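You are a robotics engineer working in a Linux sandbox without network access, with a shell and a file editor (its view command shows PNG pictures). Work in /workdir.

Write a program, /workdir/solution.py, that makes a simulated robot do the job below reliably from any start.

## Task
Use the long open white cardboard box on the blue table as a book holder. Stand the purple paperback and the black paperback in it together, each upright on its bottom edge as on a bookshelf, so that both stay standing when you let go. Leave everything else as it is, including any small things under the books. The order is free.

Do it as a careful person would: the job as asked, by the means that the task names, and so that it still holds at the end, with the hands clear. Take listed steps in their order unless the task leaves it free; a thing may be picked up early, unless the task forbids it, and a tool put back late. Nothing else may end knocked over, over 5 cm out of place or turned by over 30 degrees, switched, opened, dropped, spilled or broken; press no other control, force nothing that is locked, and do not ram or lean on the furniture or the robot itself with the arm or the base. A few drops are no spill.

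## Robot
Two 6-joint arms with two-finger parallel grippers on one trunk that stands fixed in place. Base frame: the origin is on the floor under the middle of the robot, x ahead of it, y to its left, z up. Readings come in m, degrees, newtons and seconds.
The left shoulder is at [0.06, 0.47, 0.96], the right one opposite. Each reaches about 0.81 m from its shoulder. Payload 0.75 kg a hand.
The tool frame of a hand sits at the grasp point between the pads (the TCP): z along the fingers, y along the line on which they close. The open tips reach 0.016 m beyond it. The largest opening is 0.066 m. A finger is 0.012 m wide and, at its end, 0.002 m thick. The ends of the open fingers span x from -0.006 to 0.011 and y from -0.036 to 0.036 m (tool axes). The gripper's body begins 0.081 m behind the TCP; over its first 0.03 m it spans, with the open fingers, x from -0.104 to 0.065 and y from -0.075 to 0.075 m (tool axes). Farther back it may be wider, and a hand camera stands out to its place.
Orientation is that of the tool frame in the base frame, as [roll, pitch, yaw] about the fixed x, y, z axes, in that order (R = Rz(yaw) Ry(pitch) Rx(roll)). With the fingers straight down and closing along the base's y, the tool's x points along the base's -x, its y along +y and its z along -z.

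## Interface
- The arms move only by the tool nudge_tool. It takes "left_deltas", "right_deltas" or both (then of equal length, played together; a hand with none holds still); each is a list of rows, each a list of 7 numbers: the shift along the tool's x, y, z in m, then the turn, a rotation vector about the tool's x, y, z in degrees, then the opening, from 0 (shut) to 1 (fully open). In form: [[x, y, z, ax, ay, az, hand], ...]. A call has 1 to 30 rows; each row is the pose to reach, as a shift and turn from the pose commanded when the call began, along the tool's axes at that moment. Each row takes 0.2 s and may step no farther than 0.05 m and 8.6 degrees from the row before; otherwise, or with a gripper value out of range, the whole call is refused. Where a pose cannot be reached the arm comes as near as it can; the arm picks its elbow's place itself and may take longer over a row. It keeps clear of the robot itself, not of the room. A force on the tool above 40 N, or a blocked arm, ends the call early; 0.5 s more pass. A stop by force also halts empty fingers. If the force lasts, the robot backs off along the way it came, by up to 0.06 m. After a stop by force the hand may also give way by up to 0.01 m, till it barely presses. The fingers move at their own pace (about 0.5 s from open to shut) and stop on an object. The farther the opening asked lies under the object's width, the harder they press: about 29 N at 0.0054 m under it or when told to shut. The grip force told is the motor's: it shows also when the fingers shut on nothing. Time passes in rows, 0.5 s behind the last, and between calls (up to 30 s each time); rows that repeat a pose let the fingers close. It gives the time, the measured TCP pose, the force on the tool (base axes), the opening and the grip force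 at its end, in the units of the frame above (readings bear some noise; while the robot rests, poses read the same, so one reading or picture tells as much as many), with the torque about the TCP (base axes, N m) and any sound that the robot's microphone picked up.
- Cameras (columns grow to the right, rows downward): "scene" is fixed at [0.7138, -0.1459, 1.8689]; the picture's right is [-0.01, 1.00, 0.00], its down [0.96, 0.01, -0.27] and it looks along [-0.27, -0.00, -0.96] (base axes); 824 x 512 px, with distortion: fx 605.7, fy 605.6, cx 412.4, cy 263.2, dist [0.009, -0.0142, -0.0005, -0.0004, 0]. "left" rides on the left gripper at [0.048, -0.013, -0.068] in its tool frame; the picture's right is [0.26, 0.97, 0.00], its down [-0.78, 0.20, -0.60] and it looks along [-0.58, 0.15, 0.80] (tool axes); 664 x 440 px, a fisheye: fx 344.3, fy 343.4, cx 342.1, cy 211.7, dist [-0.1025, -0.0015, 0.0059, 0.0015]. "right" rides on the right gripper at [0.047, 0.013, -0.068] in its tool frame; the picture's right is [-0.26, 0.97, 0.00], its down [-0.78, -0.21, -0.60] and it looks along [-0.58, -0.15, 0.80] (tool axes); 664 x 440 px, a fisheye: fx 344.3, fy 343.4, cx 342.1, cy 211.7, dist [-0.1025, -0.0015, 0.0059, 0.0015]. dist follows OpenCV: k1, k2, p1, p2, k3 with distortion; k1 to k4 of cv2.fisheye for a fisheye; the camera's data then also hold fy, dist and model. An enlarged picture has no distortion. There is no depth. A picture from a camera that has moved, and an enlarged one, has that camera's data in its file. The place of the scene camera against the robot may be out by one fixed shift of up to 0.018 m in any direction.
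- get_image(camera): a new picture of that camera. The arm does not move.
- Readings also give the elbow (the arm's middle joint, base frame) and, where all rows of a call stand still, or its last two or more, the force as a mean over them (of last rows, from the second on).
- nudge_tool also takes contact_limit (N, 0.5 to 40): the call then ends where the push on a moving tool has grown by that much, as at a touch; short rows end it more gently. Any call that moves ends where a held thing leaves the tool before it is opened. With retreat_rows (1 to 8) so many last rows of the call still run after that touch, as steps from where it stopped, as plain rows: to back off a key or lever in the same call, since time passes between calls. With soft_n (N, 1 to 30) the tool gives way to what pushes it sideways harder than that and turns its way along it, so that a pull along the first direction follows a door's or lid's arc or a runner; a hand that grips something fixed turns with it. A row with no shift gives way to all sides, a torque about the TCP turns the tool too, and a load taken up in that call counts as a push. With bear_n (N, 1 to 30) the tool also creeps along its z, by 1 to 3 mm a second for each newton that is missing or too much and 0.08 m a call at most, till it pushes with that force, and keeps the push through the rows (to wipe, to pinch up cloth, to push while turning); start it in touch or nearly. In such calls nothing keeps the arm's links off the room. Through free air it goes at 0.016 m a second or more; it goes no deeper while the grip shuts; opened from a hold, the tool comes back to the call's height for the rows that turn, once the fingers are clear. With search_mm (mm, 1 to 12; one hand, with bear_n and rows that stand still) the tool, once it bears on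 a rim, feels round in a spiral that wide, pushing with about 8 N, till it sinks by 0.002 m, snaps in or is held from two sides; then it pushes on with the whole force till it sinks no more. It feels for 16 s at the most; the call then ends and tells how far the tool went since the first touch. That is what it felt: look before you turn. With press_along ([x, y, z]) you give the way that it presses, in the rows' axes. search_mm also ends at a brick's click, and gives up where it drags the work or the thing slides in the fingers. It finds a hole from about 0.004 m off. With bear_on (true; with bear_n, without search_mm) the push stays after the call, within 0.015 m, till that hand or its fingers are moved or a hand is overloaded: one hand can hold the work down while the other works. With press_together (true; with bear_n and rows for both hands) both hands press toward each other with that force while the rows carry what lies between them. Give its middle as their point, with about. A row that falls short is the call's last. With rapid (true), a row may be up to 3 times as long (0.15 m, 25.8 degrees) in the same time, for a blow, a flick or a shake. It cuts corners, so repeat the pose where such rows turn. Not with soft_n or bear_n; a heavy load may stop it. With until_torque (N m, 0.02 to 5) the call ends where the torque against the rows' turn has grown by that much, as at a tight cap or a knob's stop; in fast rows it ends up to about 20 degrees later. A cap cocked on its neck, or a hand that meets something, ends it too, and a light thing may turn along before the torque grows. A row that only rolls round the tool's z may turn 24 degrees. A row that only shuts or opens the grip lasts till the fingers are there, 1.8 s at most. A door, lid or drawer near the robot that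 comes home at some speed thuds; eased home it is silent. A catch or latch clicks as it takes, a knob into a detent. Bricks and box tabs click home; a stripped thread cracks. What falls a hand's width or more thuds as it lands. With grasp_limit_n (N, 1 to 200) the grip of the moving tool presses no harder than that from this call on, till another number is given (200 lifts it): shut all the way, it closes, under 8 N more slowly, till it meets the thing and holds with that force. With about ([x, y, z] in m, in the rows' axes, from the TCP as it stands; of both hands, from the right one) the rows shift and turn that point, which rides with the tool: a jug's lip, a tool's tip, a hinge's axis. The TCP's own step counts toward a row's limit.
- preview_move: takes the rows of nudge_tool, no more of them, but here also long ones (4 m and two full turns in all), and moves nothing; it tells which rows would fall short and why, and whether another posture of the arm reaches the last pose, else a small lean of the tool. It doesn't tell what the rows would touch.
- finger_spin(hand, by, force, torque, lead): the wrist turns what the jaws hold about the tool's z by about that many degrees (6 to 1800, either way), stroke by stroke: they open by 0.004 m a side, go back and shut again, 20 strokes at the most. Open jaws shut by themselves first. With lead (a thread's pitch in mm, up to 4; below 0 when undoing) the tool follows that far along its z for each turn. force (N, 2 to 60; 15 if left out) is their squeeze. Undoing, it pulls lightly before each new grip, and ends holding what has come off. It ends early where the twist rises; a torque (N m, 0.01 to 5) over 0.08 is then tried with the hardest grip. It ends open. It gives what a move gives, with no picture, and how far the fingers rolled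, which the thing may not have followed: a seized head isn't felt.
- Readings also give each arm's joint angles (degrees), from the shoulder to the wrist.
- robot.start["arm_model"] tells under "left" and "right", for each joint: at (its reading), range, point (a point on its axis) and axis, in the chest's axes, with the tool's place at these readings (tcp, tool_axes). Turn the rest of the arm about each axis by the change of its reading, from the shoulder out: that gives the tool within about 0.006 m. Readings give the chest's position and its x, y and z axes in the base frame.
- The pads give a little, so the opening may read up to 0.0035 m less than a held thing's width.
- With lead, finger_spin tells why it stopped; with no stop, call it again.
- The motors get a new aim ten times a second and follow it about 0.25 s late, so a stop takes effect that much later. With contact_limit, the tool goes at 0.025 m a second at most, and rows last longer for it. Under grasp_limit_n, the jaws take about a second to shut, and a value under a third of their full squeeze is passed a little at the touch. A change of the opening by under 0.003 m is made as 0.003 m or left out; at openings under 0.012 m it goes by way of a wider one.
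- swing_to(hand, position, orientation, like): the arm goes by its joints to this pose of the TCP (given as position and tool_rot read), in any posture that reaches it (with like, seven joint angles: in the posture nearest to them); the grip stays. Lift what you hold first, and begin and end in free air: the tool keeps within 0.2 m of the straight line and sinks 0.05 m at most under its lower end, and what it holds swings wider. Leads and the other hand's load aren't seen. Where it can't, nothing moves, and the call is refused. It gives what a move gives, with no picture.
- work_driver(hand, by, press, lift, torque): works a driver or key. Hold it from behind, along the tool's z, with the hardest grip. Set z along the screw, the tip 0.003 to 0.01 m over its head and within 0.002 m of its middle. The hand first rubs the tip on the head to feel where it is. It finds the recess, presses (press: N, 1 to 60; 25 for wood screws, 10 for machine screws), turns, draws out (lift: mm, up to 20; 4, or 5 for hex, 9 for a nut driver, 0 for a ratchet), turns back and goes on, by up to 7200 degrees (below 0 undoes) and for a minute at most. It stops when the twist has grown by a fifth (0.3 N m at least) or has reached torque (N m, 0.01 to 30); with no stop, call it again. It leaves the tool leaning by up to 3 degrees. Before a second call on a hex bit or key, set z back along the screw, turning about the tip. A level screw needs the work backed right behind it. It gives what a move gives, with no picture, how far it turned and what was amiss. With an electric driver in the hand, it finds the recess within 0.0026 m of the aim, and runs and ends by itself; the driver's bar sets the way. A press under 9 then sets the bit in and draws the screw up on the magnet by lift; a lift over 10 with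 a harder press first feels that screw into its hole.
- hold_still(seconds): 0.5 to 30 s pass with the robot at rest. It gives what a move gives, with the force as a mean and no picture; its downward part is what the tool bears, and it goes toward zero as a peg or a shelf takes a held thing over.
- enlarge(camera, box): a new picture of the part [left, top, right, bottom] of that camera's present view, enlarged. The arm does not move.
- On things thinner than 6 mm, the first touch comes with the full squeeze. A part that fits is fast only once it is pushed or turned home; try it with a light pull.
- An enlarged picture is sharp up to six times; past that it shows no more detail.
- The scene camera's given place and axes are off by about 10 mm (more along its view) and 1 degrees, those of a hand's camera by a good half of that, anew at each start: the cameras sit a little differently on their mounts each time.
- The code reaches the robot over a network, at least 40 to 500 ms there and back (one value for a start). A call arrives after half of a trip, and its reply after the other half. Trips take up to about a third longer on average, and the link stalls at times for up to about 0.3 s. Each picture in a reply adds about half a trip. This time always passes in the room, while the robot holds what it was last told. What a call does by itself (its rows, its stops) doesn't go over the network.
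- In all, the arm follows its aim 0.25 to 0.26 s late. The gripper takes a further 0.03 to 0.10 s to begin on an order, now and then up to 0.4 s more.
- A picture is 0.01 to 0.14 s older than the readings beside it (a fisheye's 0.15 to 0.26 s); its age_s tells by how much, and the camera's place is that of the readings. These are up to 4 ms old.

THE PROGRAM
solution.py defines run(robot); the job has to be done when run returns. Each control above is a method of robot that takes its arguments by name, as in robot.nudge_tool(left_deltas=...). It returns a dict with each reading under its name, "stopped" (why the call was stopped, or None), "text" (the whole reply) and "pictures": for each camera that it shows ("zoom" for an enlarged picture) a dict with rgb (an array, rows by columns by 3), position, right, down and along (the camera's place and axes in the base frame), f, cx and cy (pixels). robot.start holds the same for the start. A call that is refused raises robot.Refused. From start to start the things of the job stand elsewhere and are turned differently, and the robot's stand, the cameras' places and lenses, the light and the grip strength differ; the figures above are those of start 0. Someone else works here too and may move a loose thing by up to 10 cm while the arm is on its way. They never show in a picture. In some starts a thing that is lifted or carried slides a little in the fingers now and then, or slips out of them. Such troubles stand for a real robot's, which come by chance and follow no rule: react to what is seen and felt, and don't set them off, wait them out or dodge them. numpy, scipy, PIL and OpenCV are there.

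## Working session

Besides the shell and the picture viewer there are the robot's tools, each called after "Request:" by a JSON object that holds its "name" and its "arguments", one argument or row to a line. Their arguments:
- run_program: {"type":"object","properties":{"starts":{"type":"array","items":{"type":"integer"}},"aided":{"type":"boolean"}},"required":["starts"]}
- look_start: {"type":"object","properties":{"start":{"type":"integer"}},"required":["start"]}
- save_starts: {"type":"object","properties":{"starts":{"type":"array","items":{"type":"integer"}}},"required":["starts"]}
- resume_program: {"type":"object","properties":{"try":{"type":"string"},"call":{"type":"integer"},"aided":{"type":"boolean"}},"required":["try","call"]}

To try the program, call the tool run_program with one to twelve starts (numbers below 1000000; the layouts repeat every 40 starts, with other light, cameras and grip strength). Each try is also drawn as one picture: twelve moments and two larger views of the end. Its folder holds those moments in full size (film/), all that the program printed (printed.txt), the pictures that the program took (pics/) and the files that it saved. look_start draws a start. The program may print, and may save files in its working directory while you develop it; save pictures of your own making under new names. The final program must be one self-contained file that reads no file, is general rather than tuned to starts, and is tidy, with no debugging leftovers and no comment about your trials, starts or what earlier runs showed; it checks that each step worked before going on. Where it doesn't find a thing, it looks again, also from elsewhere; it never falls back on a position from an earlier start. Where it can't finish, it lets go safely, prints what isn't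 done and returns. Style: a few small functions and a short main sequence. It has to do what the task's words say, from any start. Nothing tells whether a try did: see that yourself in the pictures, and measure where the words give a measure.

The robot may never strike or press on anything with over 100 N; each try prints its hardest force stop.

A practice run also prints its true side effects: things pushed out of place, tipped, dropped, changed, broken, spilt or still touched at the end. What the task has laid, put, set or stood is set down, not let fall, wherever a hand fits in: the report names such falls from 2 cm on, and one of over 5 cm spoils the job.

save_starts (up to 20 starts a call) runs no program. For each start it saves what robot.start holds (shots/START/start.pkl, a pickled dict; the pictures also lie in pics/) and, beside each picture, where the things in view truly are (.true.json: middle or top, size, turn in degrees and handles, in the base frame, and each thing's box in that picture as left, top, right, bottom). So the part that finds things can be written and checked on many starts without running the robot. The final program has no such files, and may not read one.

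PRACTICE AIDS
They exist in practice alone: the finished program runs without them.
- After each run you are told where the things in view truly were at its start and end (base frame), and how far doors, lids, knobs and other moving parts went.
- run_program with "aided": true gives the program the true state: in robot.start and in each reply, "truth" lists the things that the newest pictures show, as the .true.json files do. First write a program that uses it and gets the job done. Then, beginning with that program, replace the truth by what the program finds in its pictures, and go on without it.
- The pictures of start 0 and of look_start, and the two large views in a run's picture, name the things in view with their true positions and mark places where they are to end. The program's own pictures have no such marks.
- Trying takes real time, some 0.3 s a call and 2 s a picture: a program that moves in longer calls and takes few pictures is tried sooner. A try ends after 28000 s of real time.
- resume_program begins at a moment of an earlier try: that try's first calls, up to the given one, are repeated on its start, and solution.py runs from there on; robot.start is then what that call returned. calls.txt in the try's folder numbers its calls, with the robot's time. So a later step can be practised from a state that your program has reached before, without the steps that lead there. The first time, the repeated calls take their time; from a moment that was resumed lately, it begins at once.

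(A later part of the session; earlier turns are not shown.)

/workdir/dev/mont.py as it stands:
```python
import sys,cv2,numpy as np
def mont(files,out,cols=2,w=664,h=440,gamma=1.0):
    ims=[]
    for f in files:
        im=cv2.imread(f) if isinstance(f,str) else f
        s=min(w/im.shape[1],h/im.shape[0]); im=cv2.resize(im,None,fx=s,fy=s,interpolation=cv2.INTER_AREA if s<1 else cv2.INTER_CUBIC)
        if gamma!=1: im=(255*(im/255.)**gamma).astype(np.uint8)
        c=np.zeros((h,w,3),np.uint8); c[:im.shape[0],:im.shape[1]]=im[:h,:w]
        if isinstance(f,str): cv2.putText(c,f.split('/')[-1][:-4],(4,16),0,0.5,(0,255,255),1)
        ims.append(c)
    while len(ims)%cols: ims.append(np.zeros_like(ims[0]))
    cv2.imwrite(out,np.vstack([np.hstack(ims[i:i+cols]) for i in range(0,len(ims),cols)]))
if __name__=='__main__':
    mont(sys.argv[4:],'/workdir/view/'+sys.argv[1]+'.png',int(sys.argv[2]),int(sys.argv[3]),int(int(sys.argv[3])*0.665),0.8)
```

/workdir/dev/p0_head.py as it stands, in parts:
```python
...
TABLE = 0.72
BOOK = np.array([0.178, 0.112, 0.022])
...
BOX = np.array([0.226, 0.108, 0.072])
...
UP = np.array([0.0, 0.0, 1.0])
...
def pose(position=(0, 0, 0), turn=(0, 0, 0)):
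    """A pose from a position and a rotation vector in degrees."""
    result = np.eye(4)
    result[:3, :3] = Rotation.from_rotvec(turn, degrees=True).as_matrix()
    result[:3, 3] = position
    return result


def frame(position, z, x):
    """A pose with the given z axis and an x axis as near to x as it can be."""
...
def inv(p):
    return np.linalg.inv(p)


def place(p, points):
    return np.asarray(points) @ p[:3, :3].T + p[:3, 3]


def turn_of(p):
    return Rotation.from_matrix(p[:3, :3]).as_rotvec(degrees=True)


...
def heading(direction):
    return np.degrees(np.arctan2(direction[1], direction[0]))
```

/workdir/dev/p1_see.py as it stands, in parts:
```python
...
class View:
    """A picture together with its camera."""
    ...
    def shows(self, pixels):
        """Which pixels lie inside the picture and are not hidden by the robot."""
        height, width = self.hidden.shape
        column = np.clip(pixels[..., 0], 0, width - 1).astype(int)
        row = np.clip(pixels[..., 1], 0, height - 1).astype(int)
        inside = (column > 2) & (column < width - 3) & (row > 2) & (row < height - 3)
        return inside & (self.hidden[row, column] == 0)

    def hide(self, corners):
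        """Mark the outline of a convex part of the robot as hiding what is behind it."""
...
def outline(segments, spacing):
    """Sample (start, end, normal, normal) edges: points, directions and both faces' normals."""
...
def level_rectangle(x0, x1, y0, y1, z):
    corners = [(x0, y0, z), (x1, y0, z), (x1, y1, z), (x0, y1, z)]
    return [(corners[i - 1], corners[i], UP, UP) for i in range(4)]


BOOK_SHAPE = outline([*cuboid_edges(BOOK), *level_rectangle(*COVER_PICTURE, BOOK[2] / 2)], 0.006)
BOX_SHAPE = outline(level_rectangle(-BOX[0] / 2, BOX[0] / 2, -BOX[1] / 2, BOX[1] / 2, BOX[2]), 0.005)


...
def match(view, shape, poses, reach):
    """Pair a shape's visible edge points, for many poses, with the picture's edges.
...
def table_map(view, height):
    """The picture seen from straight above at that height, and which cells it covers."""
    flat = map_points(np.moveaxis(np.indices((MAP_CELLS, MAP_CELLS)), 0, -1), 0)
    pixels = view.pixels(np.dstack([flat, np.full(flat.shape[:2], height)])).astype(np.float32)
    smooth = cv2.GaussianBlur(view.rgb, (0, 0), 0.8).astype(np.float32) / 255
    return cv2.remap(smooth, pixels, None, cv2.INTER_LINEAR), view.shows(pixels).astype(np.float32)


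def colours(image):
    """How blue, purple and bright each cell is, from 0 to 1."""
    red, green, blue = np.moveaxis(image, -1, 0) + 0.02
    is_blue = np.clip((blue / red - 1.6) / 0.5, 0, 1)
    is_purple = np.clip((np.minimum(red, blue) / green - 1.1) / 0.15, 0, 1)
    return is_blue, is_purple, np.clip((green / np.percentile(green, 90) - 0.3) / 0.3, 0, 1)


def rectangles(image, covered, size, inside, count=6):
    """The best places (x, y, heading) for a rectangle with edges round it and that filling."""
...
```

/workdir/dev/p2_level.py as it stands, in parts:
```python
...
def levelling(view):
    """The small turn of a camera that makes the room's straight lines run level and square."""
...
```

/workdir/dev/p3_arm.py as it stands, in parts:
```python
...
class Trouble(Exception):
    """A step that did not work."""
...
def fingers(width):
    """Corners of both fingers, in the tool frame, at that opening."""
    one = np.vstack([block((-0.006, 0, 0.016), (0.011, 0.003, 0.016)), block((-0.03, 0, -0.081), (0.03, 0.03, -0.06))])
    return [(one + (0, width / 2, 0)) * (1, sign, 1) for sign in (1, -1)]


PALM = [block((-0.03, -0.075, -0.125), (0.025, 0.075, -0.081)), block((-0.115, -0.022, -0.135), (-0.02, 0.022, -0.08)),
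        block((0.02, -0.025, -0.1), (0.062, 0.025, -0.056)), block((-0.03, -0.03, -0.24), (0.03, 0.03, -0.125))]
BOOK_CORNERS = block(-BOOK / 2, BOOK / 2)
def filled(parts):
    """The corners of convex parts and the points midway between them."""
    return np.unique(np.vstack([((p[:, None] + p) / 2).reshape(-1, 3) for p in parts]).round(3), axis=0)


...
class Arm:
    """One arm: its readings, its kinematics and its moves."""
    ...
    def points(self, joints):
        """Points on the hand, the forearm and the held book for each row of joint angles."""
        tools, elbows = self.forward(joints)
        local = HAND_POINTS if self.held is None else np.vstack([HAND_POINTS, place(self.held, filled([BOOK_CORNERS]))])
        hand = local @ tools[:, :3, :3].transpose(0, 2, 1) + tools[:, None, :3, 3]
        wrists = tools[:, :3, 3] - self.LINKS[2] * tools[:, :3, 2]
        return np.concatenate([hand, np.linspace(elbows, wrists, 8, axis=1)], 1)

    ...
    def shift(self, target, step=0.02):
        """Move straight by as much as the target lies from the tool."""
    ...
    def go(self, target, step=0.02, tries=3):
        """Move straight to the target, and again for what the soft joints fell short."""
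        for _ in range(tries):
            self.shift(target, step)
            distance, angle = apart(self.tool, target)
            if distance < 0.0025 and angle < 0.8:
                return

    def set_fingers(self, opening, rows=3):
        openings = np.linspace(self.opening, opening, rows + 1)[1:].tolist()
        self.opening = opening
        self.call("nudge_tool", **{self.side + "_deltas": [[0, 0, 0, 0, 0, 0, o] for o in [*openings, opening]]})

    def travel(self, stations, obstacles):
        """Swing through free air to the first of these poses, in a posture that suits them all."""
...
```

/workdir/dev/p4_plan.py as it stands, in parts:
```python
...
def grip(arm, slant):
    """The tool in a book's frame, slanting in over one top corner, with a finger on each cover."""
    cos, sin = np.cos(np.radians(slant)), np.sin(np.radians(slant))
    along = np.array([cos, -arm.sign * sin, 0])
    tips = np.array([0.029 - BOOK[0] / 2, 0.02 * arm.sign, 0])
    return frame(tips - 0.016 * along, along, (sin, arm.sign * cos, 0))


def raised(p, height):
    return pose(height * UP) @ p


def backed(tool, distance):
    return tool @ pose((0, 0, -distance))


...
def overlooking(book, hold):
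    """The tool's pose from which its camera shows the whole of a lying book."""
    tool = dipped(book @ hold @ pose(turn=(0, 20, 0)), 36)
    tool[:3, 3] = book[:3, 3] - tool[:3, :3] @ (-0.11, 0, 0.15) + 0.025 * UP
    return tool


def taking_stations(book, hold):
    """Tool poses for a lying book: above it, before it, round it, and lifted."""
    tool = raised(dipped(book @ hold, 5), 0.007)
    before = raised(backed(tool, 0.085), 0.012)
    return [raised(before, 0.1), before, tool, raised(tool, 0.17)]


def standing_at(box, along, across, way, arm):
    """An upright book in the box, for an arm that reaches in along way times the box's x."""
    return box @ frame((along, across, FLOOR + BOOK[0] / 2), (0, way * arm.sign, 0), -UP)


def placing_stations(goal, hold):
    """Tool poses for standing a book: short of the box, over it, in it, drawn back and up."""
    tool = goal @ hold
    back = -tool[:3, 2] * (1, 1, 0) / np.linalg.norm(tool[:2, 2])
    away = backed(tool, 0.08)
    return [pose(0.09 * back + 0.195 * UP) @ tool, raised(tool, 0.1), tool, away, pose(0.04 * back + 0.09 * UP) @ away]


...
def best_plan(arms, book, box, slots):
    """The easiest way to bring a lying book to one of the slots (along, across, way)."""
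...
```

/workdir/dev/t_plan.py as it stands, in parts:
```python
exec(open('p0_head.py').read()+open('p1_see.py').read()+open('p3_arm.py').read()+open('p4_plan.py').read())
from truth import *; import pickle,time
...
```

```bash
cd /workdir/dev; python3 - <<'E'
s=open('p1_see.py').read()
s=s.replace('''BOX_SHAPE = outline(level_rectangle(-BOX[0] / 2, BOX[0] / 2, -BOX[1] / 2, BOX[1] / 2, BOX[2]), 0.005)
''','''BOX_SHAPE = outline([*level_rectangle(-BOX[0] / 2, BOX[0] / 2, -BOX[1] / 2, BOX[1] / 2, BOX[2]),
                     *((a, b, n, n) for a, b, _, _ in level_rectangle(-0.116, 0.116, -0.059, 0.059, 0)
                       for n in [np.sign(np.add(a, b))])], 0.005)
''')
open('p1_see.py','w').write(s)
E
cat > p5_job.py <<'E'


# ---------------------------------------------------------------- looking

class Overhead:
    """The fixed camera above the table."""

    def __init__(self, robot):
        self.robot = robot
        self.whole = View(robot.get_image(camera="scene")["pictures"]["scene"])
        self.level = levelling(self.whole)
        self.whole.camera[:3, :3] = self.level @ self.whole.camera[:3, :3]

    def view(self, points=None):
        """A new picture: the whole scene, or enlarged round the given points."""
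        if points is None:
            picture = self.robot.get_image(camera="scene")["pictures"]["scene"]
        else:
            pixels, size = self.whole.pixels(points), self.whole.rgb.shape[1::-1]
            box = np.clip([pixels.min(0) - 25, pixels.max(0) + 25], 0, size).astype(int)
            picture = self.robot.enlarge(camera="scene", box=box.ravel().tolist())["pictures"]["zoom"]
        view = View(picture)
        view.camera[:3, :3] = self.level @ view.camera[:3, :3]
        return view


def unhidden(view, shape, guess, parts):
    """The points of a shape at its guessed pose that none of these convex parts hides."""
    cover = View(view.data)
    cover.camera = view.camera
    for part in parts:
        cover.hide(part)
    return shape[:, cover.shows(view.pixels(place(guess, shape[0])))]


def hand_parts(tool, width):
    return [place(tool, part) for part in PALM + fingers(width)]


def find_things(view):
    """Poses of the box and of the two lying books in a picture of the whole table."""
    image, covered = table_map(view, TABLE + 0.08)
    blue, purple, bright = colours(image)
    other = (1 - blue) * (1 - purple)

    def best(size, filling, shape, height, turns, wanted=lambda x, y: True):
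        places = [p for p in rectangles(image, covered, size, filling, 12) if wanted(*p[1:3])][:3]
        fits = [(*fit(view, shape, pose((x, y, height), (0, 0, angle + turn)), (0.005, 0.005, 0.012, 0.5, 0.5, 3), 1.0, 60),
                 merit) for merit, x, y, angle in places for turn in turns]
        return max(fits, key=lambda found: found[1] + found[2])[0]

    box = best(BOX, other * (0.5 + 0.5 * bright), BOX_SHAPE, TABLE, (0,))
    books = {name: best(BOOK, filling, BOOK_SHAPE, TABLE + 0.08, (0,), lambda x, y: np.hypot(*(box[:2, 3] - (x, y))) > 0.1)
             for name, filling in (("purple", 0.4 * (1 - blue) + purple), ("black", other))}
    return levelled(box), {name: levelled(book) for name, book in books.items()}


def levelled(p):
    return frame(p[:3, 3], UP, p[:3, 0])


def see_close(arm, guess, spread):
    """A book's pose as the arm's own camera sees it."""
    view = View(arm.robot.get_image(camera=arm.side)["pictures"][arm.side])
    for finger in fingers(arm.width):
        view.hide(place(arm.tool, finger))
    book, share = fit(view, BOOK_SHAPE, guess, spread, 2.0)
    if share < 0.2:
        raise Trouble("the book is not where it was seen")
    return book


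def see_held(overhead, arm, box, spread):
    """Measure the held book and the box from above; gives the box."""
    book = arm.tool @ arm.held
    view = overhead.view(np.vstack([place(book, BOOK_CORNERS), place(box, BOX_SHAPE[0])]))
    parts = hand_parts(book @ arm.hold, arm.width)
    book, share = fit(view, unhidden(view, BOOK_SHAPE, book, parts), book, spread, 1.5, 300)
    parts = [*hand_parts(book @ arm.hold, arm.width), place(book, BOOK_CORNERS)]
    box, share = fit(view, unhidden(view, BOX_SHAPE, box, parts), box, (0.004, 0.004, 0.003, 0.3, 0.3, 1.5), 2.0)
    arm.held = inv(arm.tool) @ book
    return levelled(box)


# ---------------------------------------------------------------- the steps

def obstacles(arm, arms, standing):
    others = [other.points(other.joints)[0] for other in arms if other is not arm]
    return np.vstack([*others, *(place(book, filled([BOOK_CORNERS])) for book in standing)])


def park(arm, avoid):
    arm.travel([frame((0.3, 0.56 * arm.sign, 1.08), -UP, (-1, 0, 0))], avoid)


def grasp(arm, book, slant, avoid, spread):
    """Find a level book with the hand's camera and shut the fingers on its top corner."""
    hold = grip(arm, slant)
    arm.travel([overlooking(book, hold)], avoid)
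    book = see_close(arm, book, spread)
    stations = taking_stations(book, hold)
    arm.travel(stations, avoid)
    arm.go(stations[1])
    book = see_close(arm, book, (0.006, 0.006, 0.006, 2, 2, 2))
    tool = taking_stations(book, hold)[2]
    arm.go(backed(tool, 0.05))
    arm.go(tool, 0.01)
    book = see_close(arm, book, (0.003, 0.003, 0.003, 1, 1, 1))
    arm.set_fingers(0.0, 5)
    arm.hold, arm.held = hold, inv(hold)
    check_grip(arm)


def check_grip(arm):
    if abs(arm.width - BOOK[2]) > 0.005:
        raise Trouble(f"the {arm.side} hand does not hold the book")


def let_go(arm):
    arm.set_fingers(0.6, 6)
    arm.held = None
    arm.go(backed(arm.tool, 0.08), 0.01, 1)
    arm.set_fingers(1.0, 1)


def hand_over(giver, taker, slant, arms, standing, x):
    book = pose((x, 0, 1.01))
    giver.travel([book @ giver.hold, backed(book @ giver.hold, 0.08)], obstacles(giver, arms, standing))
    giver.go(book @ giver.hold)
    grasp(taker, book, slant, obstacles(taker, arms, standing), (0.015, 0.015, 0.015, 4, 4, 4))
    let_go(giver)
    park(giver, obstacles(giver, arms, standing))


def stand(overhead, arm, box, slot, avoid):
    stations = lambda: placing_stations(standing_at(box, *slot, arm), inv(arm.held))
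    arm.travel(stations(), avoid)
    arm.go(stations()[0])
    box = see_held(overhead, arm, box, (0.015, 0.015, 0.015, 3.5, 3.5, 3.5))
    arm.go(stations()[0])
    box = see_held(overhead, arm, box, (0.004, 0.004, 0.004, 1.5, 1.5, 1.5))
    arm.go(stations()[1])
    box = see_held(overhead, arm, box, (0.004, 0.004, 0.004, 1.5, 1.5, 1.5))
    arm.go(stations()[1])
    arm.go(raised(stations()[2], 0.015), 0.01)
    box = see_held(overhead, arm, box, (0.003, 0.003, 0.003, 1, 1, 1))
    arm.go(raised(stations()[2], 0.015), 0.01)
    arm.shift(raised(stations()[2], -0.003), 0.005)
    box = see_held(overhead, arm, box, (0.003, 0.003, 0.003, 1, 1, 1))
    book, up = arm.tool @ arm.held, stations()[4]
    let_go(arm)
    arm.go(up, tries=1)
    return box, book


def run(robot):
    warnings.simplefilter("ignore")
    readings = dict(robot.start)
    arms = [Arm(robot, side, readings) for side in ("left", "right")]
    for arm in arms:
        park(arm, obstacles(arm, arms, []))
    overhead = Overhead(robot)
    box, books = find_things(overhead.whole)
    standing = []
    first = [(0, across, way) for across in (0.025, -0.025) for way in (1, -1)]
    second = lambda slot: [(-0.035 * way, -slot[1], way) for way in (1, -1)]
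    options = []
    for a, b in itertools.permutations(books):
        for slot in first:
            plans = best_plan(arms, books[a], box, [slot]), best_plan(arms, books[b], box, second(slot))
            options.append((plans[0].cost + plans[1].cost, list(zip((a, b), plans))))
    for name, plan in min(options, key=lambda option: option[0])[1]:
        print(name, plan.taker.side, plan.take_slant, plan.placer.side, plan.place_slant, plan.slot, round(plan.cost, 2))
        arm = plan.taker
        grasp(arm, books[name], plan.take_slant, obstacles(arm, arms, standing), (0.015, 0.015, 0.012, 3, 3, 3))
        arm.go(raised(arm.tool, 0.17), tries=1)
        check_grip(arm)
        if plan.placer is not arm:
            hand_over(arm, plan.placer, plan.place_slant, arms, standing, books[name][0, 3])
            arm = plan.placer
        box, book = stand(overhead, arm, box, plan.slot, obstacles(arm, arms, standing))
        standing.append(book)
        park(arm, obstacles(arm, arms, standing))
    overhead.view(place(box, BOX_SHAPE[0]))
E
cat > dbg.py <<'E'


# ---- development only
import pickle as _pk, sys as _sys, traceback as _tb
np.set_printoptions(suppress=True, linewidth=220, precision=3)
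_LOG=[];_ST={'truth':None,'n':0,'readings':None}
def _tr(truth):
    return ' '.join('%s%s y%d t%d f%.3f'%(t['name'][:3],np.array(t['centre']),t['yaw'],t['tilt'],t['foot_top_z'][0]) for t in (truth or []) if t['name'] in('paperback','tissue box'))
class _Spy:
    def __init__(s,robot): s._r=robot;s.start=robot.start;s.Refused=robot.Refused
    def __getattr__(s,name):
        f=getattr(s._r,name)
        def g(**kw):
            r=f(**kw);_ST['n']+=1
            if r.get('pictures'):
                _ST['truth']=r.get('truth')
                for p in r['pictures'].values(): p['call']=_ST['n']
                print('#%d %s %s'%(_ST['n'],kw.get('camera'),_tr(r.get('truth'))))
            else:
                k=kw.get('hand') or ('left' if 'left_deltas' in kw else 'right');_ST['readings']={a:b for a,b in r.items() if a not in('text','pictures')}
                who='<'.join(x.name for x in _tb.extract_stack()[-6:-2][::-1])
                extra=[l for l in r['text'].split('\n') if not l.startswith(('time_s','left_','right_','chest')) and 'joints allow' not in l and l.strip()]
                print('   #%d t%.0f %s %s p%s q%s F%s w%.4f %s %s'%(_ST['n'],r['time_s'],k[0],who,np.array(r[k+'_position']),np.round(np.delete(r[k+'_joint angles'],2)).astype(int),np.round(r[k+'_ft_force']).astype(int),r[k+'_gripper_width'],r['stopped'] or '',extra or ''))
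            return r
        return g
_fit=fit
def fit(view,shape,guess,spread,*a,**kw):
    p,share=_fit(view,shape,guess,spread,*a,**kw)
    who=_tb.extract_stack()[-2].name
    if who in('<listcomp>','best'): return p,share
    d=inv(guess)@p;kind='box' if shape[0][:,2].max()>0.05 else 'book'
    ax=p[:3,0] if abs(p[2,0])>0.7 else p[:3,2]
    print('      fit %s %s share %.2f n%d at %s h%.1f lean(y,z) %s step %s %s'%(who,kind,share,shape.shape[1],p[:3,3],heading(p[:,1] if abs(p[2,0])>0.7 else p[:,0]),np.degrees(p[2,1:3] if abs(p[2,0])>0.7 else p[2,:2]).round(1),(d[:3,3]*1000).round(),turn_of(d).round(1)))
    _LOG.append(dict(who=who,kind=kind,data={k:v for k,v in view.data.items() if k!='rgb'},jpg=cv2.imencode('.png',view.rgb)[1] if not _LOG or _LOG[-1]['data'].get('call')!=view.data.get('call') else None,camera=view.camera.copy(),hidden=np.packbits(view.hidden),shape=shape,guess=guess,spread=spread,args=a,pose=p,share=share,truth=_ST['truth'],readings=_ST['readings']))
    return p,share
_run=run
def run(robot):
    try: _run(_Spy(robot))
    except Exception: _tb.print_exc(file=_sys.stdout)
    _pk.dump(_LOG,open('log.pkl','wb'))
E
cat > build.sh <<'E'
cd /workdir/dev
cat p0_head.py p1_see.py p2_level.py p3_arm.py p4_plan.py p5_job.py > lib.py
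if [ "$1" = final ]; then cp lib.py ../solution.py; else cat lib.py dbg.py > ../solution.py; fi
python3 -m py_compile ../solution.py && wc -l ../solution.py
E
cat > show.py <<'E'
import sys,glob,pickle
from lib import *
from mont import mont
def load(run):
    d=glob.glob('/workdir/runs/%03d_*'%int(run))[0];L=pickle.load(open(d+'/log.pkl','rb'))
    for e in L:
        if e['jpg'] is not None: rgb=cv2.imdecode(e['jpg'],1)
        v=View(dict(e['data'],rgb=rgb));v.camera=e['camera'];v.hidden=np.unpackbits(e['hidden'])[:rgb.shape[0]*rgb.shape[1]].reshape(rgb.shape[:2]);e['view']=v
    return L
def overlay(im,v,shape,p,col,r=1):
    off,sl,seen,paired=match(v,shape,p[None],4);px=v.pixels(place(p,shape[0]))
    for q,ok in zip(px[seen[0]],(paired[0]&(np.abs(off[0])<3))[seen[0]]):
        cv2.circle(im,tuple(np.int32(q*16)),int(16*r*1.5),col if ok else (0,0,255),-1,cv2.LINE_AA,4)
def picture(v):
    im=(255*(v.rgb[...,::-1]/255.)**0.8).astype(np.uint8).copy()
    cs,_=cv2.findContours(v.hidden,cv2.RETR_LIST,cv2.CHAIN_APPROX_SIMPLE);cv2.drawContours(im,cs,-1,(255,255,0),1)
    return im
if __name__=='__main__':
    ims={}
    for spec in sys.argv[3:]:
        run,*sel=spec.split(':');L=load(run);sel=[int(x) for x in sel[0].split(',')] if sel else None
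        for e in L:
            c=e['data'].get('call',0)
            if sel and c not in sel: continue
            if (run,c) not in ims:
                ims[run,c]=picture(e['view']);cv2.putText(ims[run,c],'%s #%d %.2f'%(run,c,e['share']),(5,22),0,0.8,(0,255,255),2)
            overlay(ims[run,c],e['view'],e['shape'],e['pose'],(0,255,0) if e['kind']=='book' else (0,220,255))
    w=int(sys.argv[2]);mont(list(ims.values()),'/workdir/view/a.png',int(sys.argv[1]),w,int(w*0.665))
E
sh build.sh
```

```text
779 ../solution.py
```

Request:
{"name": "run_program", "arguments": {
  "starts": [4],
  "aided": true
}}

```text
start 4: the program ran to its end; ended at 165 s after 109 calls; force stops 0; side effects: none; picture: runs/008_start4/film.png
truly, at the start (base frame, m): paperback middle [0.501, -0.188, 0.799], turned 88.0 degrees; tissue box middle [0.487, 0.042, 0.756], turned 78.0 degrees; paperback middle [0.5, 0.307, 0.799], turned 88.0 degrees; soap box middle [0.5, -0.2, 0.737], turned 180.0 degrees; soap box middle [0.5, 0.3, 0.771], turned 180.0 degrees; power bank middle [0.5, 0.3, 0.746], turned -180.0 degrees; wallet middle [0.5, 0.3, 0.729], turned 180.0 degrees
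truly, at the end (base frame, m): paperback middle [0.513, 0.008, 0.812], turned -13.0 degrees; tissue box middle [0.487, 0.042, 0.756], turned 78.0 degrees; paperback middle [0.449, 0.023, 0.812], turned -8.0 degrees; soap box middle [0.5, 0.3, 0.771], turned 180.0 degrees
truly, parts that move: lid inner wheel turns from 0 (shut) to 360 (open) degrees: 0 at the start, 0 to 0 on the way, 0 at the end; lid inner castor turns from 0 (shut) to 360 (open) degrees: 1.9 at the start, 1.9 to 1.9 on the way, 1.9 at the end; back right wheel turns from 0 (shut) to 360 (open) degrees: 0 at the start, 0 to 0 on the way, 0 at the end; back right castor turns from 0 (shut) to 360 (open) degrees: -2.2 at the start, -2.2 to -2.2 on the way, -2.2 at the end; back left wheel turns from 0 (shut) to 360 (open) degrees: -0 at the start, -0 to -0 on the way, -0 at the end; back left castor turns from 0 (shut) to 360 (open) degrees: 2.2 at the start, 2.2 to 2.2 on the way, 2.2 at the end
 h77.8 lean(y,z) [0.3 0.1] step [ 0.  1. -1.] [ 0.1 -0.  -0.2]
      fit see_held box share 0.85 n207 at [0.485 0.042 0.73 ] h78.0 lean(y,z) [-0.  0.] step [ 0.  0. -0.] [ 0.  0. -0.]
   #94 t142 r shift<go<stand<run p[ 0.502 -0.024  0.999] q[ 34  30  79  72  40 -89] F[3 3 2] w0.0215  
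   #95 t144 r shift<go<stand<run p[ 0.502 -0.024  0.92 ] q[  34   37   84   86   38 -106] F[1 1 3] w0.0215  
   #96 t145 r shift<go<stand<run p[ 0.503 -0.024  0.916] q[  34   38   84   87   38 -107] F[2 0 4] w0.0215  
#97 scene pap[0.504 0.002 0.835] y-12 t1 f0.746 tis[0.487 0.042 0.756] y78 t0 f0.720 pap[0.449 0.023 0.812] y-8 t0 f0.723
      fit see_held book share 0.57 n209 at [0.502 0.004 0.836] h78.1 lean(y,z) [ 0.2 -0.3] step [ 1.  0. -1.] [-0.2  0.   0.1]
      fit see_held box share 0.85 n203 at [0.485 0.042 0.73 ] h78.0 lean(y,z) [-0.  0.] step [-0. -0. -0.] [0. 0. 0.]
   #98 t147 r shift<go<stand<run p[ 0.503 -0.026  0.913] q[  34   38   84   87   38 -108] F[2 2 1] w0.0215  
   #99 t148 r shift<go<stand<run p[ 0.503 -0.027  0.912] q[  34   38   84   87   38 -107] F[ 0  0 -1] w0.0215  
   #100 t150 r shift<go<stand<run p[ 0.502 -0.027  0.909] q[  34   38   84   85   38 -106] F[-10  -8  -3] w0.0215  
   #101 t151 r shift<stand<run<run p[ 0.505 -0.025  0.909] q[  34   38   84   88   38 -109] F[-14 -11   3] w0.0215  
#102 scene pap[0.508 0.003 0.83 ] y-12 t0 f0.741 tis[0.487 0.042 0.756] y78 t0 f0.720 pap[0.449 0.023 0.812] y-8 t0 f0.723
      fit see_held book share 0.45 n211 at [0.506 0.004 0.829] h77.8 lean(y,z) [0.4 0.8] step [0. 0. 1.] [ 0.  -0.3 -0.1]
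      fit see_held box share 0.83 n203 at [0.485 0.042 0.73 ] h78.0 lean(y,z) [-0.  0.] step [ 0.  0. -0.] [ 0.  0. -0.]
   #103 t154 r set_fingers<let_go<stand<run p[ 0.505 -0.023  0.911] q[  34   38   84   89   38 -110] F[-11  -8   2] w0.0398  
   #104 t157 r shift<go<let_go<stand p[ 0.49 -0.09  0.93] q[  28   29   97   89   43 -113] F[15 10 -7] w0.0398  
   #105 t159 r set_fingers<let_go<stand<run p[ 0.488 -0.091  0.931] q[  28   29   97   89   43 -114] F[12  7 -5] w0.0659  
   #106 t161 r shift<go<stand<run p[ 0.478 -0.135  1.025] q[ 23  15  98  75  49 -97] F[ 5  4 -7] w0.0659  
   #107 t162 r travel<park<run<run p[ 0.442 -0.345  1.036] q[  2   0 102  37  71 -59] F[17  2  1] w0.0659  
   #108 t164 r travel<park<run<run p[ 0.305 -0.56   1.073] q[-20 -18 106   0  93 -21] F[13 -3  2] w0.0659  
#109 scene pap[0.513 0.008 0.812] y-13 t0 f0.723 tis[0.487 0.042 0.756] y78 t0 f0.720 pap[0.449 0.023 0.812] y-8 t0 f0.723
```

```bash
cd /workdir/dev; cut -c1-210 ../runs/008_start4/printed.txt | head -130; python3 show.py 4 480 8
```

```text
   #1 t2 l travel<park<run<run p[0.379 0.385 1.086] q[15 -4 90  0 96 15] F[14 -5  7] w0.0659  
   #2 t3 l travel<park<run<run p[0.302 0.56  1.074] q[-20 -18 106   0  94 -20] F[12  3  7] w0.0659  
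   #3 t5 r travel<park<run<run p[ 0.398 -0.375  1.044] q[16  0 93  0 89 16] F[16  5  4] w0.0659  
   #4 t7 r travel<park<run<run p[ 0.305 -0.56   1.073] q[-20 -18 106   0  93 -20] F[13 -3  5] w0.0659  
#5 scene pap[ 0.501 -0.188  0.799] y88 t90 f0.788 tis[0.487 0.042 0.756] y78 t0 f0.720 pap[0.5   0.307 0.799] y88 t90 f0.788
black left 60 left 60 (0, 0.025, -1) 0.04
   #6 t12 l travel<grasp<run<run p[0.387 0.671 1.048] q[-20 -11 110 -26  59 -23] F[1 1 7] w0.0659  
   #7 t14 l travel<grasp<run<run p[0.485 0.693 1.044] q[-20  -3 114 -52  23 -25] F[1 0 6] w0.0659  
   #8 t16 l travel<grasp<run<run p[0.546 0.604 0.998] q[-20   4 119 -76 -13 -30] F[ 1 -1  3] w0.0659  
   #9 t18 l travel<grasp<run<run p[0.489 0.474 0.917] q[ -20   11  123 -104  -48  -30] F[2 0 4] w0.0659  
#10 left pap[ 0.501 -0.188  0.799] y88 t90 f0.788 tis[0.487 0.042 0.756] y78 t0 f0.720 pap[0.5   0.307 0.799] y88 t90 f0.788
      fit see_close book share 0.87 n256 at [0.482 0.294 0.785] h-6.7 lean(y,z) [-0.7  2.4] step [-15. -15. -19.] [ 2.4  0.7 -2.5]
   #11 t20 l travel<grasp<run<run p[0.538 0.612 0.962] q[-23   8 122 -63 -18  -9] F[ 0  1 -8] w0.0659  
   #12 t22 l travel<grasp<run<run p[0.476 0.69  0.964] q[-26   2 120 -21  12  13] F[  0   1 -10] w0.0659  
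   #13 t24 l travel<grasp<run<run p[0.429 0.622 0.965] q[-29  -4 118  20  42  34] F[ 3  0 -8] w0.0659  
   #14 t26 l travel<grasp<run<run p[0.39  0.488 0.897] q[-28   8 127  52  63  72] F[2 2 4] w0.0659  
   #15 t27 l travel<grasp<run<run p[0.385 0.414 0.915] q[-27  20 137  84  84 112] F[3 2 4] w0.0659  
   #16 t29 l shift<go<grasp<run p[0.381 0.409 0.821] q[-27  42 133  86  83  96] F[-7 -2  8] w0.0659  
   #17 t30 l shift<go<grasp<run p[0.385 0.411 0.816] q[-27  43 132  86  83  95] F[-6 -4  9] w0.0659  
#18 left pap[ 0.501 -0.188  0.799] y88 t90 f0.788 tis[0.487 0.042 0.756] y78 t0 f0.720 pap[0.5   0.307 0.799] y88 t90 f0.788
      fit see_close book share 0.61 n256 at [0.48  0.295 0.793] h-7.3 lean(y,z) [-2.7  1.5] step [-1.  2.  7.] [-0.9  1.9 -0.7]
   #19 t32 l shift<go<grasp<run p[0.398 0.386 0.81 ] q[-21  44 131  91  82  97] F[-6 -2  9] w0.0659  
   #20 t34 l shift<go<grasp<run p[0.418 0.338 0.803] q[-10  45 129 102  81  97] F[-6  0  7] w0.0659  
#21 left pap[ 0.501 -0.188  0.799] y88 t90 f0.788 tis[0.487 0.042 0.756] y78 t0 f0.720 pap[0.5   0.307 0.799] y88 t90 f0.788
      fit see_close book share 0.29 n256 at [0.48  0.295 0.791] h-7.2 lean(y,z) [-2.1  1.3] step [ 0. -0. -2.] [-0.2 -0.6  0.1]
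   #22 t38 l set_fingers<grasp<run<run p[0.418 0.338 0.801] q[-10  46 129 102  81  97] F[-4  0  5] w0.0218  
   #23 t40 l shift<go<run<run p[0.418 0.337 0.958] q[-10  13 134  96  76 127] F[  3   1 -13] w0.0215  
   #24 t42 l travel<stand<run<run p[0.437 0.313 0.971] q[ -6  15 124  90  77  91] F[-12  -2   1] w0.0215  
   #25 t43 l travel<stand<run<run p[0.454 0.285 0.99 ] q[ -1  17 113  84  78  54] F[-14  -1   0] w0.0215  
   #26 t45 l travel<stand<run<run p[0.468 0.257 1.01 ] q[  3  20 102  78  80  18] F[-15   0  -1] w0.0215  
   #27 t46 l travel<stand<run<run p[0.478 0.229 1.03 ] q[  7  22  91  72  82 -19] F[-16   1  -3] w0.0215  
   #28 t48 l travel<stand<run<run p[0.485 0.2   1.052] q[ 12  24  80  65  83 -55] F[-18   3  -5] w0.0215  
   #29 t49 l travel<stand<run<run p[0.488 0.172 1.074] q[ 16  26  70  60  84 -91] F[-20   5  -7] w0.0215  
   #30 t50 l shift<go<stand<run p[0.488 0.169 1.082] q[ 16  26  68  60  85 -91] F[-7  3 -4] w0.0215  
   #31 t52 l shift<go<stand<run p[0.488 0.168 1.083] q[ 16  26  68  60  85 -92] F[-1  1 -3] w0.0215  
   #32 t53 l shift<go<stand<run p[0.488 0.167 1.083] q[ 16  26  68  60  85 -92] F[10 -3  0] w0.0215  
#33 scene pap[ 0.501 -0.188  0.799] y88 t90 f0.788 tis[0.487 0.042 0.756] y78 t0 f0.720 pap[0.485 0.127 1.03 ] y-11 t6 f0.936
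      fit see_held book share 0.61 n213 at [0.508 0.135 1.018] h79.9 lean(y,z) [0.1 1.3] step [-3.  7. 26.] [-2.  -1.4  0.3]
      fit see_held box share 0.81 n226 at [0.485 0.042 0.731] h77.9 lean(y,z) [-0.  0.] step [ 0.  1. -0.] [ 0.   0.  -0.1]
   #34 t55 l shift<go<stand<run p[0.471 0.167 1.074] q[ 17  24  73  60  85 -93] F[22 -7 -1] w0.0215  
   #35 t56 l shift<go<stand<run p[0.466 0.168 1.082] q[ 17  23  73  61  86 -93] F[19 -7 -1] w0.0215  
#36 scene pap[ 0.501 -0.188  0.799] y88 t90 f0.788 tis[0.487 0.042 0.756] y78 t0 f0.720 pap[0.459 0.127 1.029] y-13 t6 f0.935
      fit see_held book share 0.62 n214 at [0.481 0.135 1.017] h77.9 lean(y,z) [ 0.1 -0.9] step [ 0. -0. -3.] [0.1 0.8 0.1]
      fit see_held box share 0.81 n243 at [0.485 0.042 0.73 ] h78.0 lean(y,z) [-0.  0.] step [-0.  0. -0.] [0. 0. 0.]
   #37 t59 l shift<go<stand<run p[0.441 0.08  1.009] q[  28   28   80   64   70 -101] F[ 2 -1  3] w0.0215  
   #38 t60 l shift<go<stand<run p[0.444 0.078 0.986] q[  28   30   81   65   69 -102] F[ 2 -1  4] w0.0215  
   #39 t62 l shift<go<stand<run p[0.445 0.08  0.985] q[  27   30   81   65   69 -102] F[-8  2  0] w0.0215  
#40 scene pap[ 0.501 -0.188  0.799] y88 t90 f0.788 tis[0.487 0.042 0.756] y78 t0 f0.720 pap[0.444 0.038 0.931] y-12 t6 f0.837
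      fit see_held book share 0.36 n167 at [0.464 0.046 0.92 ] h78.9 lean(y,z) [-0.1 -1.4] step [-0.  0.  3.] [-0.8  1.5 -0.1]
      fit see_held box share 0.76 n200 at [0.485 0.042 0.73 ] h78.1 lean(y,z) [0. 0.] step [ 0.  0. -0.] [ 0.  -0.   0.2]
   #41 t64 l shift<go<stand<run p[0.443 0.081 0.979] q[  27   30   82   65   69 -103] F[ 8 -4 -2] w0.0215  
   #42 t65 l shift<go<stand<run p[0.442 0.082 0.977] q[  27   30   82   65   69 -104] F[17 -7 -4] w0.0215  
   #43 t66 l shift<go<stand<run p[0.441 0.082 0.981] q[  28   29   83   65   68 -104] F[21 -8 -4] w0.0215  
   #44 t68 l shift<go<stand<run p[0.442 0.079 0.924] q[  28   34   86   70   64 -116] F[3 0 4] w0.0215  
   #45 t70 l shift<go<stand<run p[0.439 0.081 0.901] q[  28   36   87   70   63 -117] F[3 0 3] w0.0215  
#46 scene pap[ 0.501 -0.188  0.799] y88 t90 f0.788 tis[0.487 0.042 0.756] y78 t0 f0.720 pap[0.443 0.038 0.846] y-11 t5 f0.752
      fit see_held book share 0.21 n165 at [0.459 0.047 0.837] h78.3 lean(y,z) [-0.1 -1.8] step [-0. -0. -0.] [-0.1  2.2 -0. ]
      fit see_held box share 0.66 n205 at [0.485 0.042 0.73 ] h78.2 lean(y,z) [-0. -0.] step [0. 0. 0.] [-0.  0.  0.]
   #47 t71 l shift<go<stand<run p[0.438 0.082 0.894] q[  28   36   88   71   62 -118] F[ 6 -2  1] w0.0215  
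   #48 t73 l shift<go<stand<run p[0.438 0.082 0.894] q[  28   36   88   71   62 -120] F[10 -5 -4] w0.0215  
   #49 t74 l shift<go<stand<run p[0.438 0.082 0.894] q[  28   36   88   71   62 -119] F[ 9 -5 -8] w0.0215  
   #50 t75 l shift<stand<run<run p[0.44  0.082 0.893] q[  28   36   89   72   62 -121] F[ 3  0 -1] w0.0215  
#51 scene pap[ 0.501 -0.188  0.799] y88 t90 f0.788 tis[0.487 0.042 0.756] y78 t0 f0.720 pap[0.447 0.039 0.839] y-11 t6 f0.744
      fit see_held book share 0.16 n166 at [0.463 0.047 0.831] h78.6 lean(y,z) [-0.2  0.7] step [-0.  0.  1.] [-0.2  0.1 -0. ]
      fit see_held box share 0.71 n213 at [0.485 0.042 0.73 ] h78.1 lean(y,z) [0. 0.] step [-0. -0. -0.] [ 0.  -0.  -0.1]
   #52 t79 l set_fingers<let_go<stand<run p[0.441 0.081 0.894] q[  28   36   89   72   62 -121] F[-1  0 -2] w0.0398  
   #53 t82 l shift<go<let_go<stand p[0.455 0.147 0.924] q[  20   31   92   68   69 -121] F[16 -7 -7] w0.0398  
   #54 t83 l set_fingers<let_go<stand<run p[0.455 0.147 0.924] q[  19   31   92   68   69 -121] F[12 -7 -6] w0.0659  
   #55 t85 l shift<go<stand<run p[0.461 0.19  1.01 ] q[  14   24   86   62   80 -110] F[-1 -1 -8] w0.0659  
   #56 t87 l travel<park<run<run p[0.423 0.386 1.031] q[ -3   4  96  31  86 -66] F[16 -1  2] w0.0659  
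   #57 t88 l travel<park<run<run p[0.305 0.56  1.074] q[-20 -18 106   0  93 -21] F[12  4  4] w0.0659  
purple right 60 right 60 (-0.035, -0.025, 1) 0.04
   #58 t90 r travel<grasp<run<run p[ 0.373 -0.593  1.023] q[-14 -13 114 -15  65 -27] F[ 0 -1  6] w0.0659  
   #59 t92 r travel<grasp<run<run p[ 0.448 -0.572  0.985] q[ -6  -8 122 -30  36 -34] F[ 1 -1  6] w0.0659  
   #60 t93 r travel<grasp<run<run p[ 0.491 -0.482  0.949] q[  1  -3 130 -45   7 -40] F[1 2 4] w0.0659  
   #61 t95 r travel<grasp<run<run p[ 0.457 -0.351  0.909] q[  8   2 138 -59 -22 -47] F[2 0 5] w0.0659  
#62 right pap[ 0.501 -0.188  0.799] y88 t90 f0.788 tis[0.487 0.042 0.756] y78 t0 f0.720 pap[0.449 0.023 0.812] y-8 t0 f0.723
      fit see_close book share 0.77 n256 at [ 0.51  -0.173  0.808] h-8.5 lean(y,z) [-1.   1.1] step [ 8. 17. 12.] [ 1.1  1.  -0.7]
   #63 t97 r travel<grasp<run<run p[ 0.468 -0.398  0.899] q[ 10   1 135 -28  -1 -15] F[ 3 -6 -8] w0.0659  
   #64 t99 r travel<grasp<run<run p[ 0.435 -0.387  0.896] q[ 12  -1 131   3  20  18] F[  1   0 -12] w0.0659  
   #65 t101 r travel<grasp<run<run p[ 0.389 -0.312  0.925] q[ 14  -4 127  34  40  50] F[ 3  0 -8] w0.0659  
   #66 t102 r travel<grasp<run<run p[ 0.338 -0.249  0.919] q[ 14   1 135  70  51  67] F[ 0 -1  5] w0.0659  
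   #67 t104 r travel<grasp<run<run p[ 0.342 -0.223  0.934] q[ 14   7 143 106  62  84] F[ 3 -1  7] w0.0659  
   #68 t106 r travel<grasp<run<run p[ 0.386 -0.262  0.933] q[ 14  13 151 140  73 101] F[4 1 8] w0.0659  
   #69 t108 r shift<go<grasp<run p[ 0.381 -0.264  0.833] q[ 14  41 146 143  90  88] F[-3 -1 11] w0.0659  
   #70 t109 r shift<go<grasp<run p[ 0.385 -0.263  0.832] q[ 15  41 146 144  91  88] F[-4 -3 10] w0.0659  
#71 right pap[ 0.501 -0.188  0.799] y88 t90 f0.788 tis[0.487 0.042 0.756] y78 t0 f0.720 pap[0.449 0.023 0.812] y-8 t0 f0.723
      fit see_close book share 0.67 n256 at [ 0.506 -0.173  0.809] h-8.4 lean(y,z) [-0.9  1.5] step [-4. -1.  1.] [ 0.4 -0.1  0.1]
   #72 t111 r shift<go<grasp<run p[ 0.402 -0.236  0.823] q[ 20  44 140 148  90  89] F[-6 -5 10] w0.0659  
   #73 t112 r shift<go<grasp<run p[ 0.403 -0.235  0.819] q[ 20  44 139 148  89  90] F[-6 -4  8] w0.0659  
   #74 t114 r shift<go<grasp<run p[ 0.432 -0.198  0.816] q[ 25  45 131 153  82  93] F[-6 -5  9] w0.0659  
#75 right pap[ 0.507 -0.185  0.799] y78 t90 f0.788 tis[0.487 0.042 0.756] y78 t0 f0.720 pap[0.449 0.023 0.812] y-8 t0 f0.723
      fit see_close book share 0.38 n256 at [ 0.506 -0.172  0.808] h-8.5 lean(y,z) [-0.7  1.6] step [ 1.  1. -1.] [ 0.1 -0.2 -0.1]
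   #76 t117 r set_fingers<grasp<run<run p[ 0.432 -0.198  0.813] q[ 25  45 131 153  82  94] F[-2 -2  8] w0.0222  
   #77 t120 r shift<go<run<run p[ 0.431 -0.198  0.966] q[ 25  11 137 147  56 110] F[  4   2 -14] w0.0215  
   #78 t121 r travel<stand<run<run p[ 0.461 -0.162  0.996] q[ 25  12 124 131  47  71] F[-11  -4   0] w0.0215  
   #79 t123 r travel<stand<run<run p[ 0.501 -0.141  1.041] q[ 25  12 110 115  38  32] F[-14  -7  -2] w0.0215  
   #80 t124 r travel<stand<run<run p[ 0.546 -0.138  1.105] q[25 13 95 98 29 -7] F[-15  -8  -3] w0.0215  
   #81 t126 r travel<stand<run<run p[ 0.51  -0.117  1.099] q[ 25  13  91  79  41 -43] F[-14  -6  -4] w0.0215  
   #82 t128 r travel<stand<run<run p[ 0.478 -0.12   1.074] q[ 26  14  88  59  52 -79] F[-4 -3 -1] w0.0215  
   #83 t129 r shift<go<stand<run p[ 0.476 -0.119  1.076] q[ 26  14  87  59  53 -79] F[-10  -5  -8] w0.0215  
   #84 t130 r shift<go<stand<run p[ 0.477 -0.118  1.08 ] q[ 26  14  87  60  53 -80] F[-7 -3 -8] w0.0215  
   #85 t131 r shift<go<stand<run p[ 0.478 -0.117  1.082] q[ 26  14  87  60  53 -80] F[ 8  2 -2] w0.0215  
#86 scene pap[ 0.481 -0.096  1.001] y-11 t4 f0.908 tis[0.487 0.042 0.756] y78 t0 f0.720 pap[0.449 0.023 0.812] y-8 t0 f0.723
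      fit see_held book share 0.74 n220 at [ 0.478 -0.095  1.002] h79.6 lean(y,z) [-3.7  1. ] step [ 12. -13.  -4.] [-1.4 -1.3 -3.7]
      fit see_held box share 0.89 n258 at [0.485 0.042 0.73 ] h78.0 lean(y,z) [-0.  0.] step [-0. -0.  0.] [ 0.  0. -0.]
   #87 t133 r shift<go<stand<run p[ 0.482 -0.112  1.092] q[ 26  14  87  64  51 -80] F[ 0 -1 -8] w0.0215  
   #88 t135 r shift<go<stand<run p[ 0.483 -0.112  1.096] q[ 26  14  86  64  51 -80] F[-4  0 -9] w0.0215  
#89 scene pap[ 0.486 -0.085  1.016] y-12 t0 f0.927 tis[0.487 0.042 0.756] y78 t0 f0.720 pap[0.449 0.023 0.812] y-8 t0 f0.723
      fit see_held book share 0.71 n219 at [ 0.483 -0.084  1.017] h78.1 lean(y,z) [0.2 0. ] step [1. 0. 0.] [-0.1 -0.   0.1]
      fit see_held box share 0.89 n254 at [0.485 0.042 0.73 ] h78.0 lean(y,z) [-0.  0.] step [-0.  0.  0.] [ 0.  0. -0.]
   #90 t138 r shift<go<stand<run p[ 0.501 -0.024  1.021] q[ 34  29  78  71  41 -87] F[-15 -12  -2] w0.0215  
   #91 t139 r shift<go<stand<run p[ 0.504 -0.022  1.005] q[ 34  30  78  71  40 -88] F[-4 -4  2] w0.0215  
   #92 t140 r shift<go<stand<run p[ 0.503 -0.022  1.002] q[ 34  30  79  72  40 -88] F[4 1 4] w0.0215  
#93 scene pap[0.506 0.005 0.922] y-13 t0 f0.833 tis[0.487 0.042 0.756] y78 t0 f0.720 pap[0.449 0.023 0.812] y-8 t0 f0.723
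      fit see_held book share 0.65 n208 at [0.503 0.006 0.923] h77.8 lean(y,z) [0.3 0.1] step [ 0.  1. -1.] [ 0.1 -0.  -0.2]
      fit see_held box share 0.85 n207 at [0.485 0.042 0.73 ] h78.0 lean(y,z) [-0.  0.] step [ 0.  0. -0.] [ 0.  0. -0.]
   #94 t142 r shift<go<stand<run p[ 0.502 -0.024  0.999] q[ 34  30  79  72  40 -89] F[3 3 2] w0.0215  
   #95 t144 r shift<go<stand<run p[ 0.502 -0.024  0.92 ] q[  34   37   84   86   38 -106] F[1 1 3] w0.0215  
   #96 t145 r shift<go<stand<run p[ 0.503 -0.024  0.916] q[  34   38   84   87   38 -107] F[2 0 4] w0.0215  
#97 scene pap[0.504 0.002 0.835] y-12 t1 f0.746 tis[0.487 0.042 0.756] y78 t0 f0.720 pap[0.449 0.023 0.812] y-8 t0 f0.723
      fit see_held book share 0.57 n209 at [0.502 0.004 0.836] h78.1 lean(y,z) [ 0.2 -0.3] step [ 1.  0. -1.] [-0.2  0.   0.1]
      fit see_held box share 0.85 n203 at [0.485 0.042 0.73 ] h78.0 lean(y,z) [-0.  0.] step [-0. -0. -0.] [0. 0. 0.]
   #98 t147 r shift<go<stand<run p[ 0.503 -0.026  0.913] q[  34   38   84   87   38 -108] F[2 2 1] w0.0215  
   #99 t148 r shift<go<stand<run p[ 0.503 -0.027  0.912] q[  34   38   84   87   38 -107] F[ 0  0 -1] w0.0215  
   #100 t150 r shift<go<stand<run p[ 0.502 -0.027  0.909] q[  34   38   84   85   38 -106] F[-10  -8  -3] w0.0215  
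   #101 t151 r shift<stand<run<run p[ 0.505 -0.025  0.909] q[  34   38   84   88   38 -109] F[-14 -11   3] w0.0215  
#102 scene pap[0.508 0.003 0.83 ] y-12 t0 f0.741 tis[0.487 0.042 0.756] y78 t0 f0.720 pap[0.449 0.023 0.812] y-8 t0 f0.723
      fit see_held book share 0.45 n211 at [0.506 0.004 0.829] h77.8 lean(y,z) [0.4 0.8] step [0. 0. 1.] [ 0.  -0.3 -0.1]
      fit see_held box share 0.83 n203 at [0.485 0.042 0.73 ] h78.0 lean(y,z) [-0.  0.] step [ 0.  0. -0.] [ 0.  0. -0.]
```

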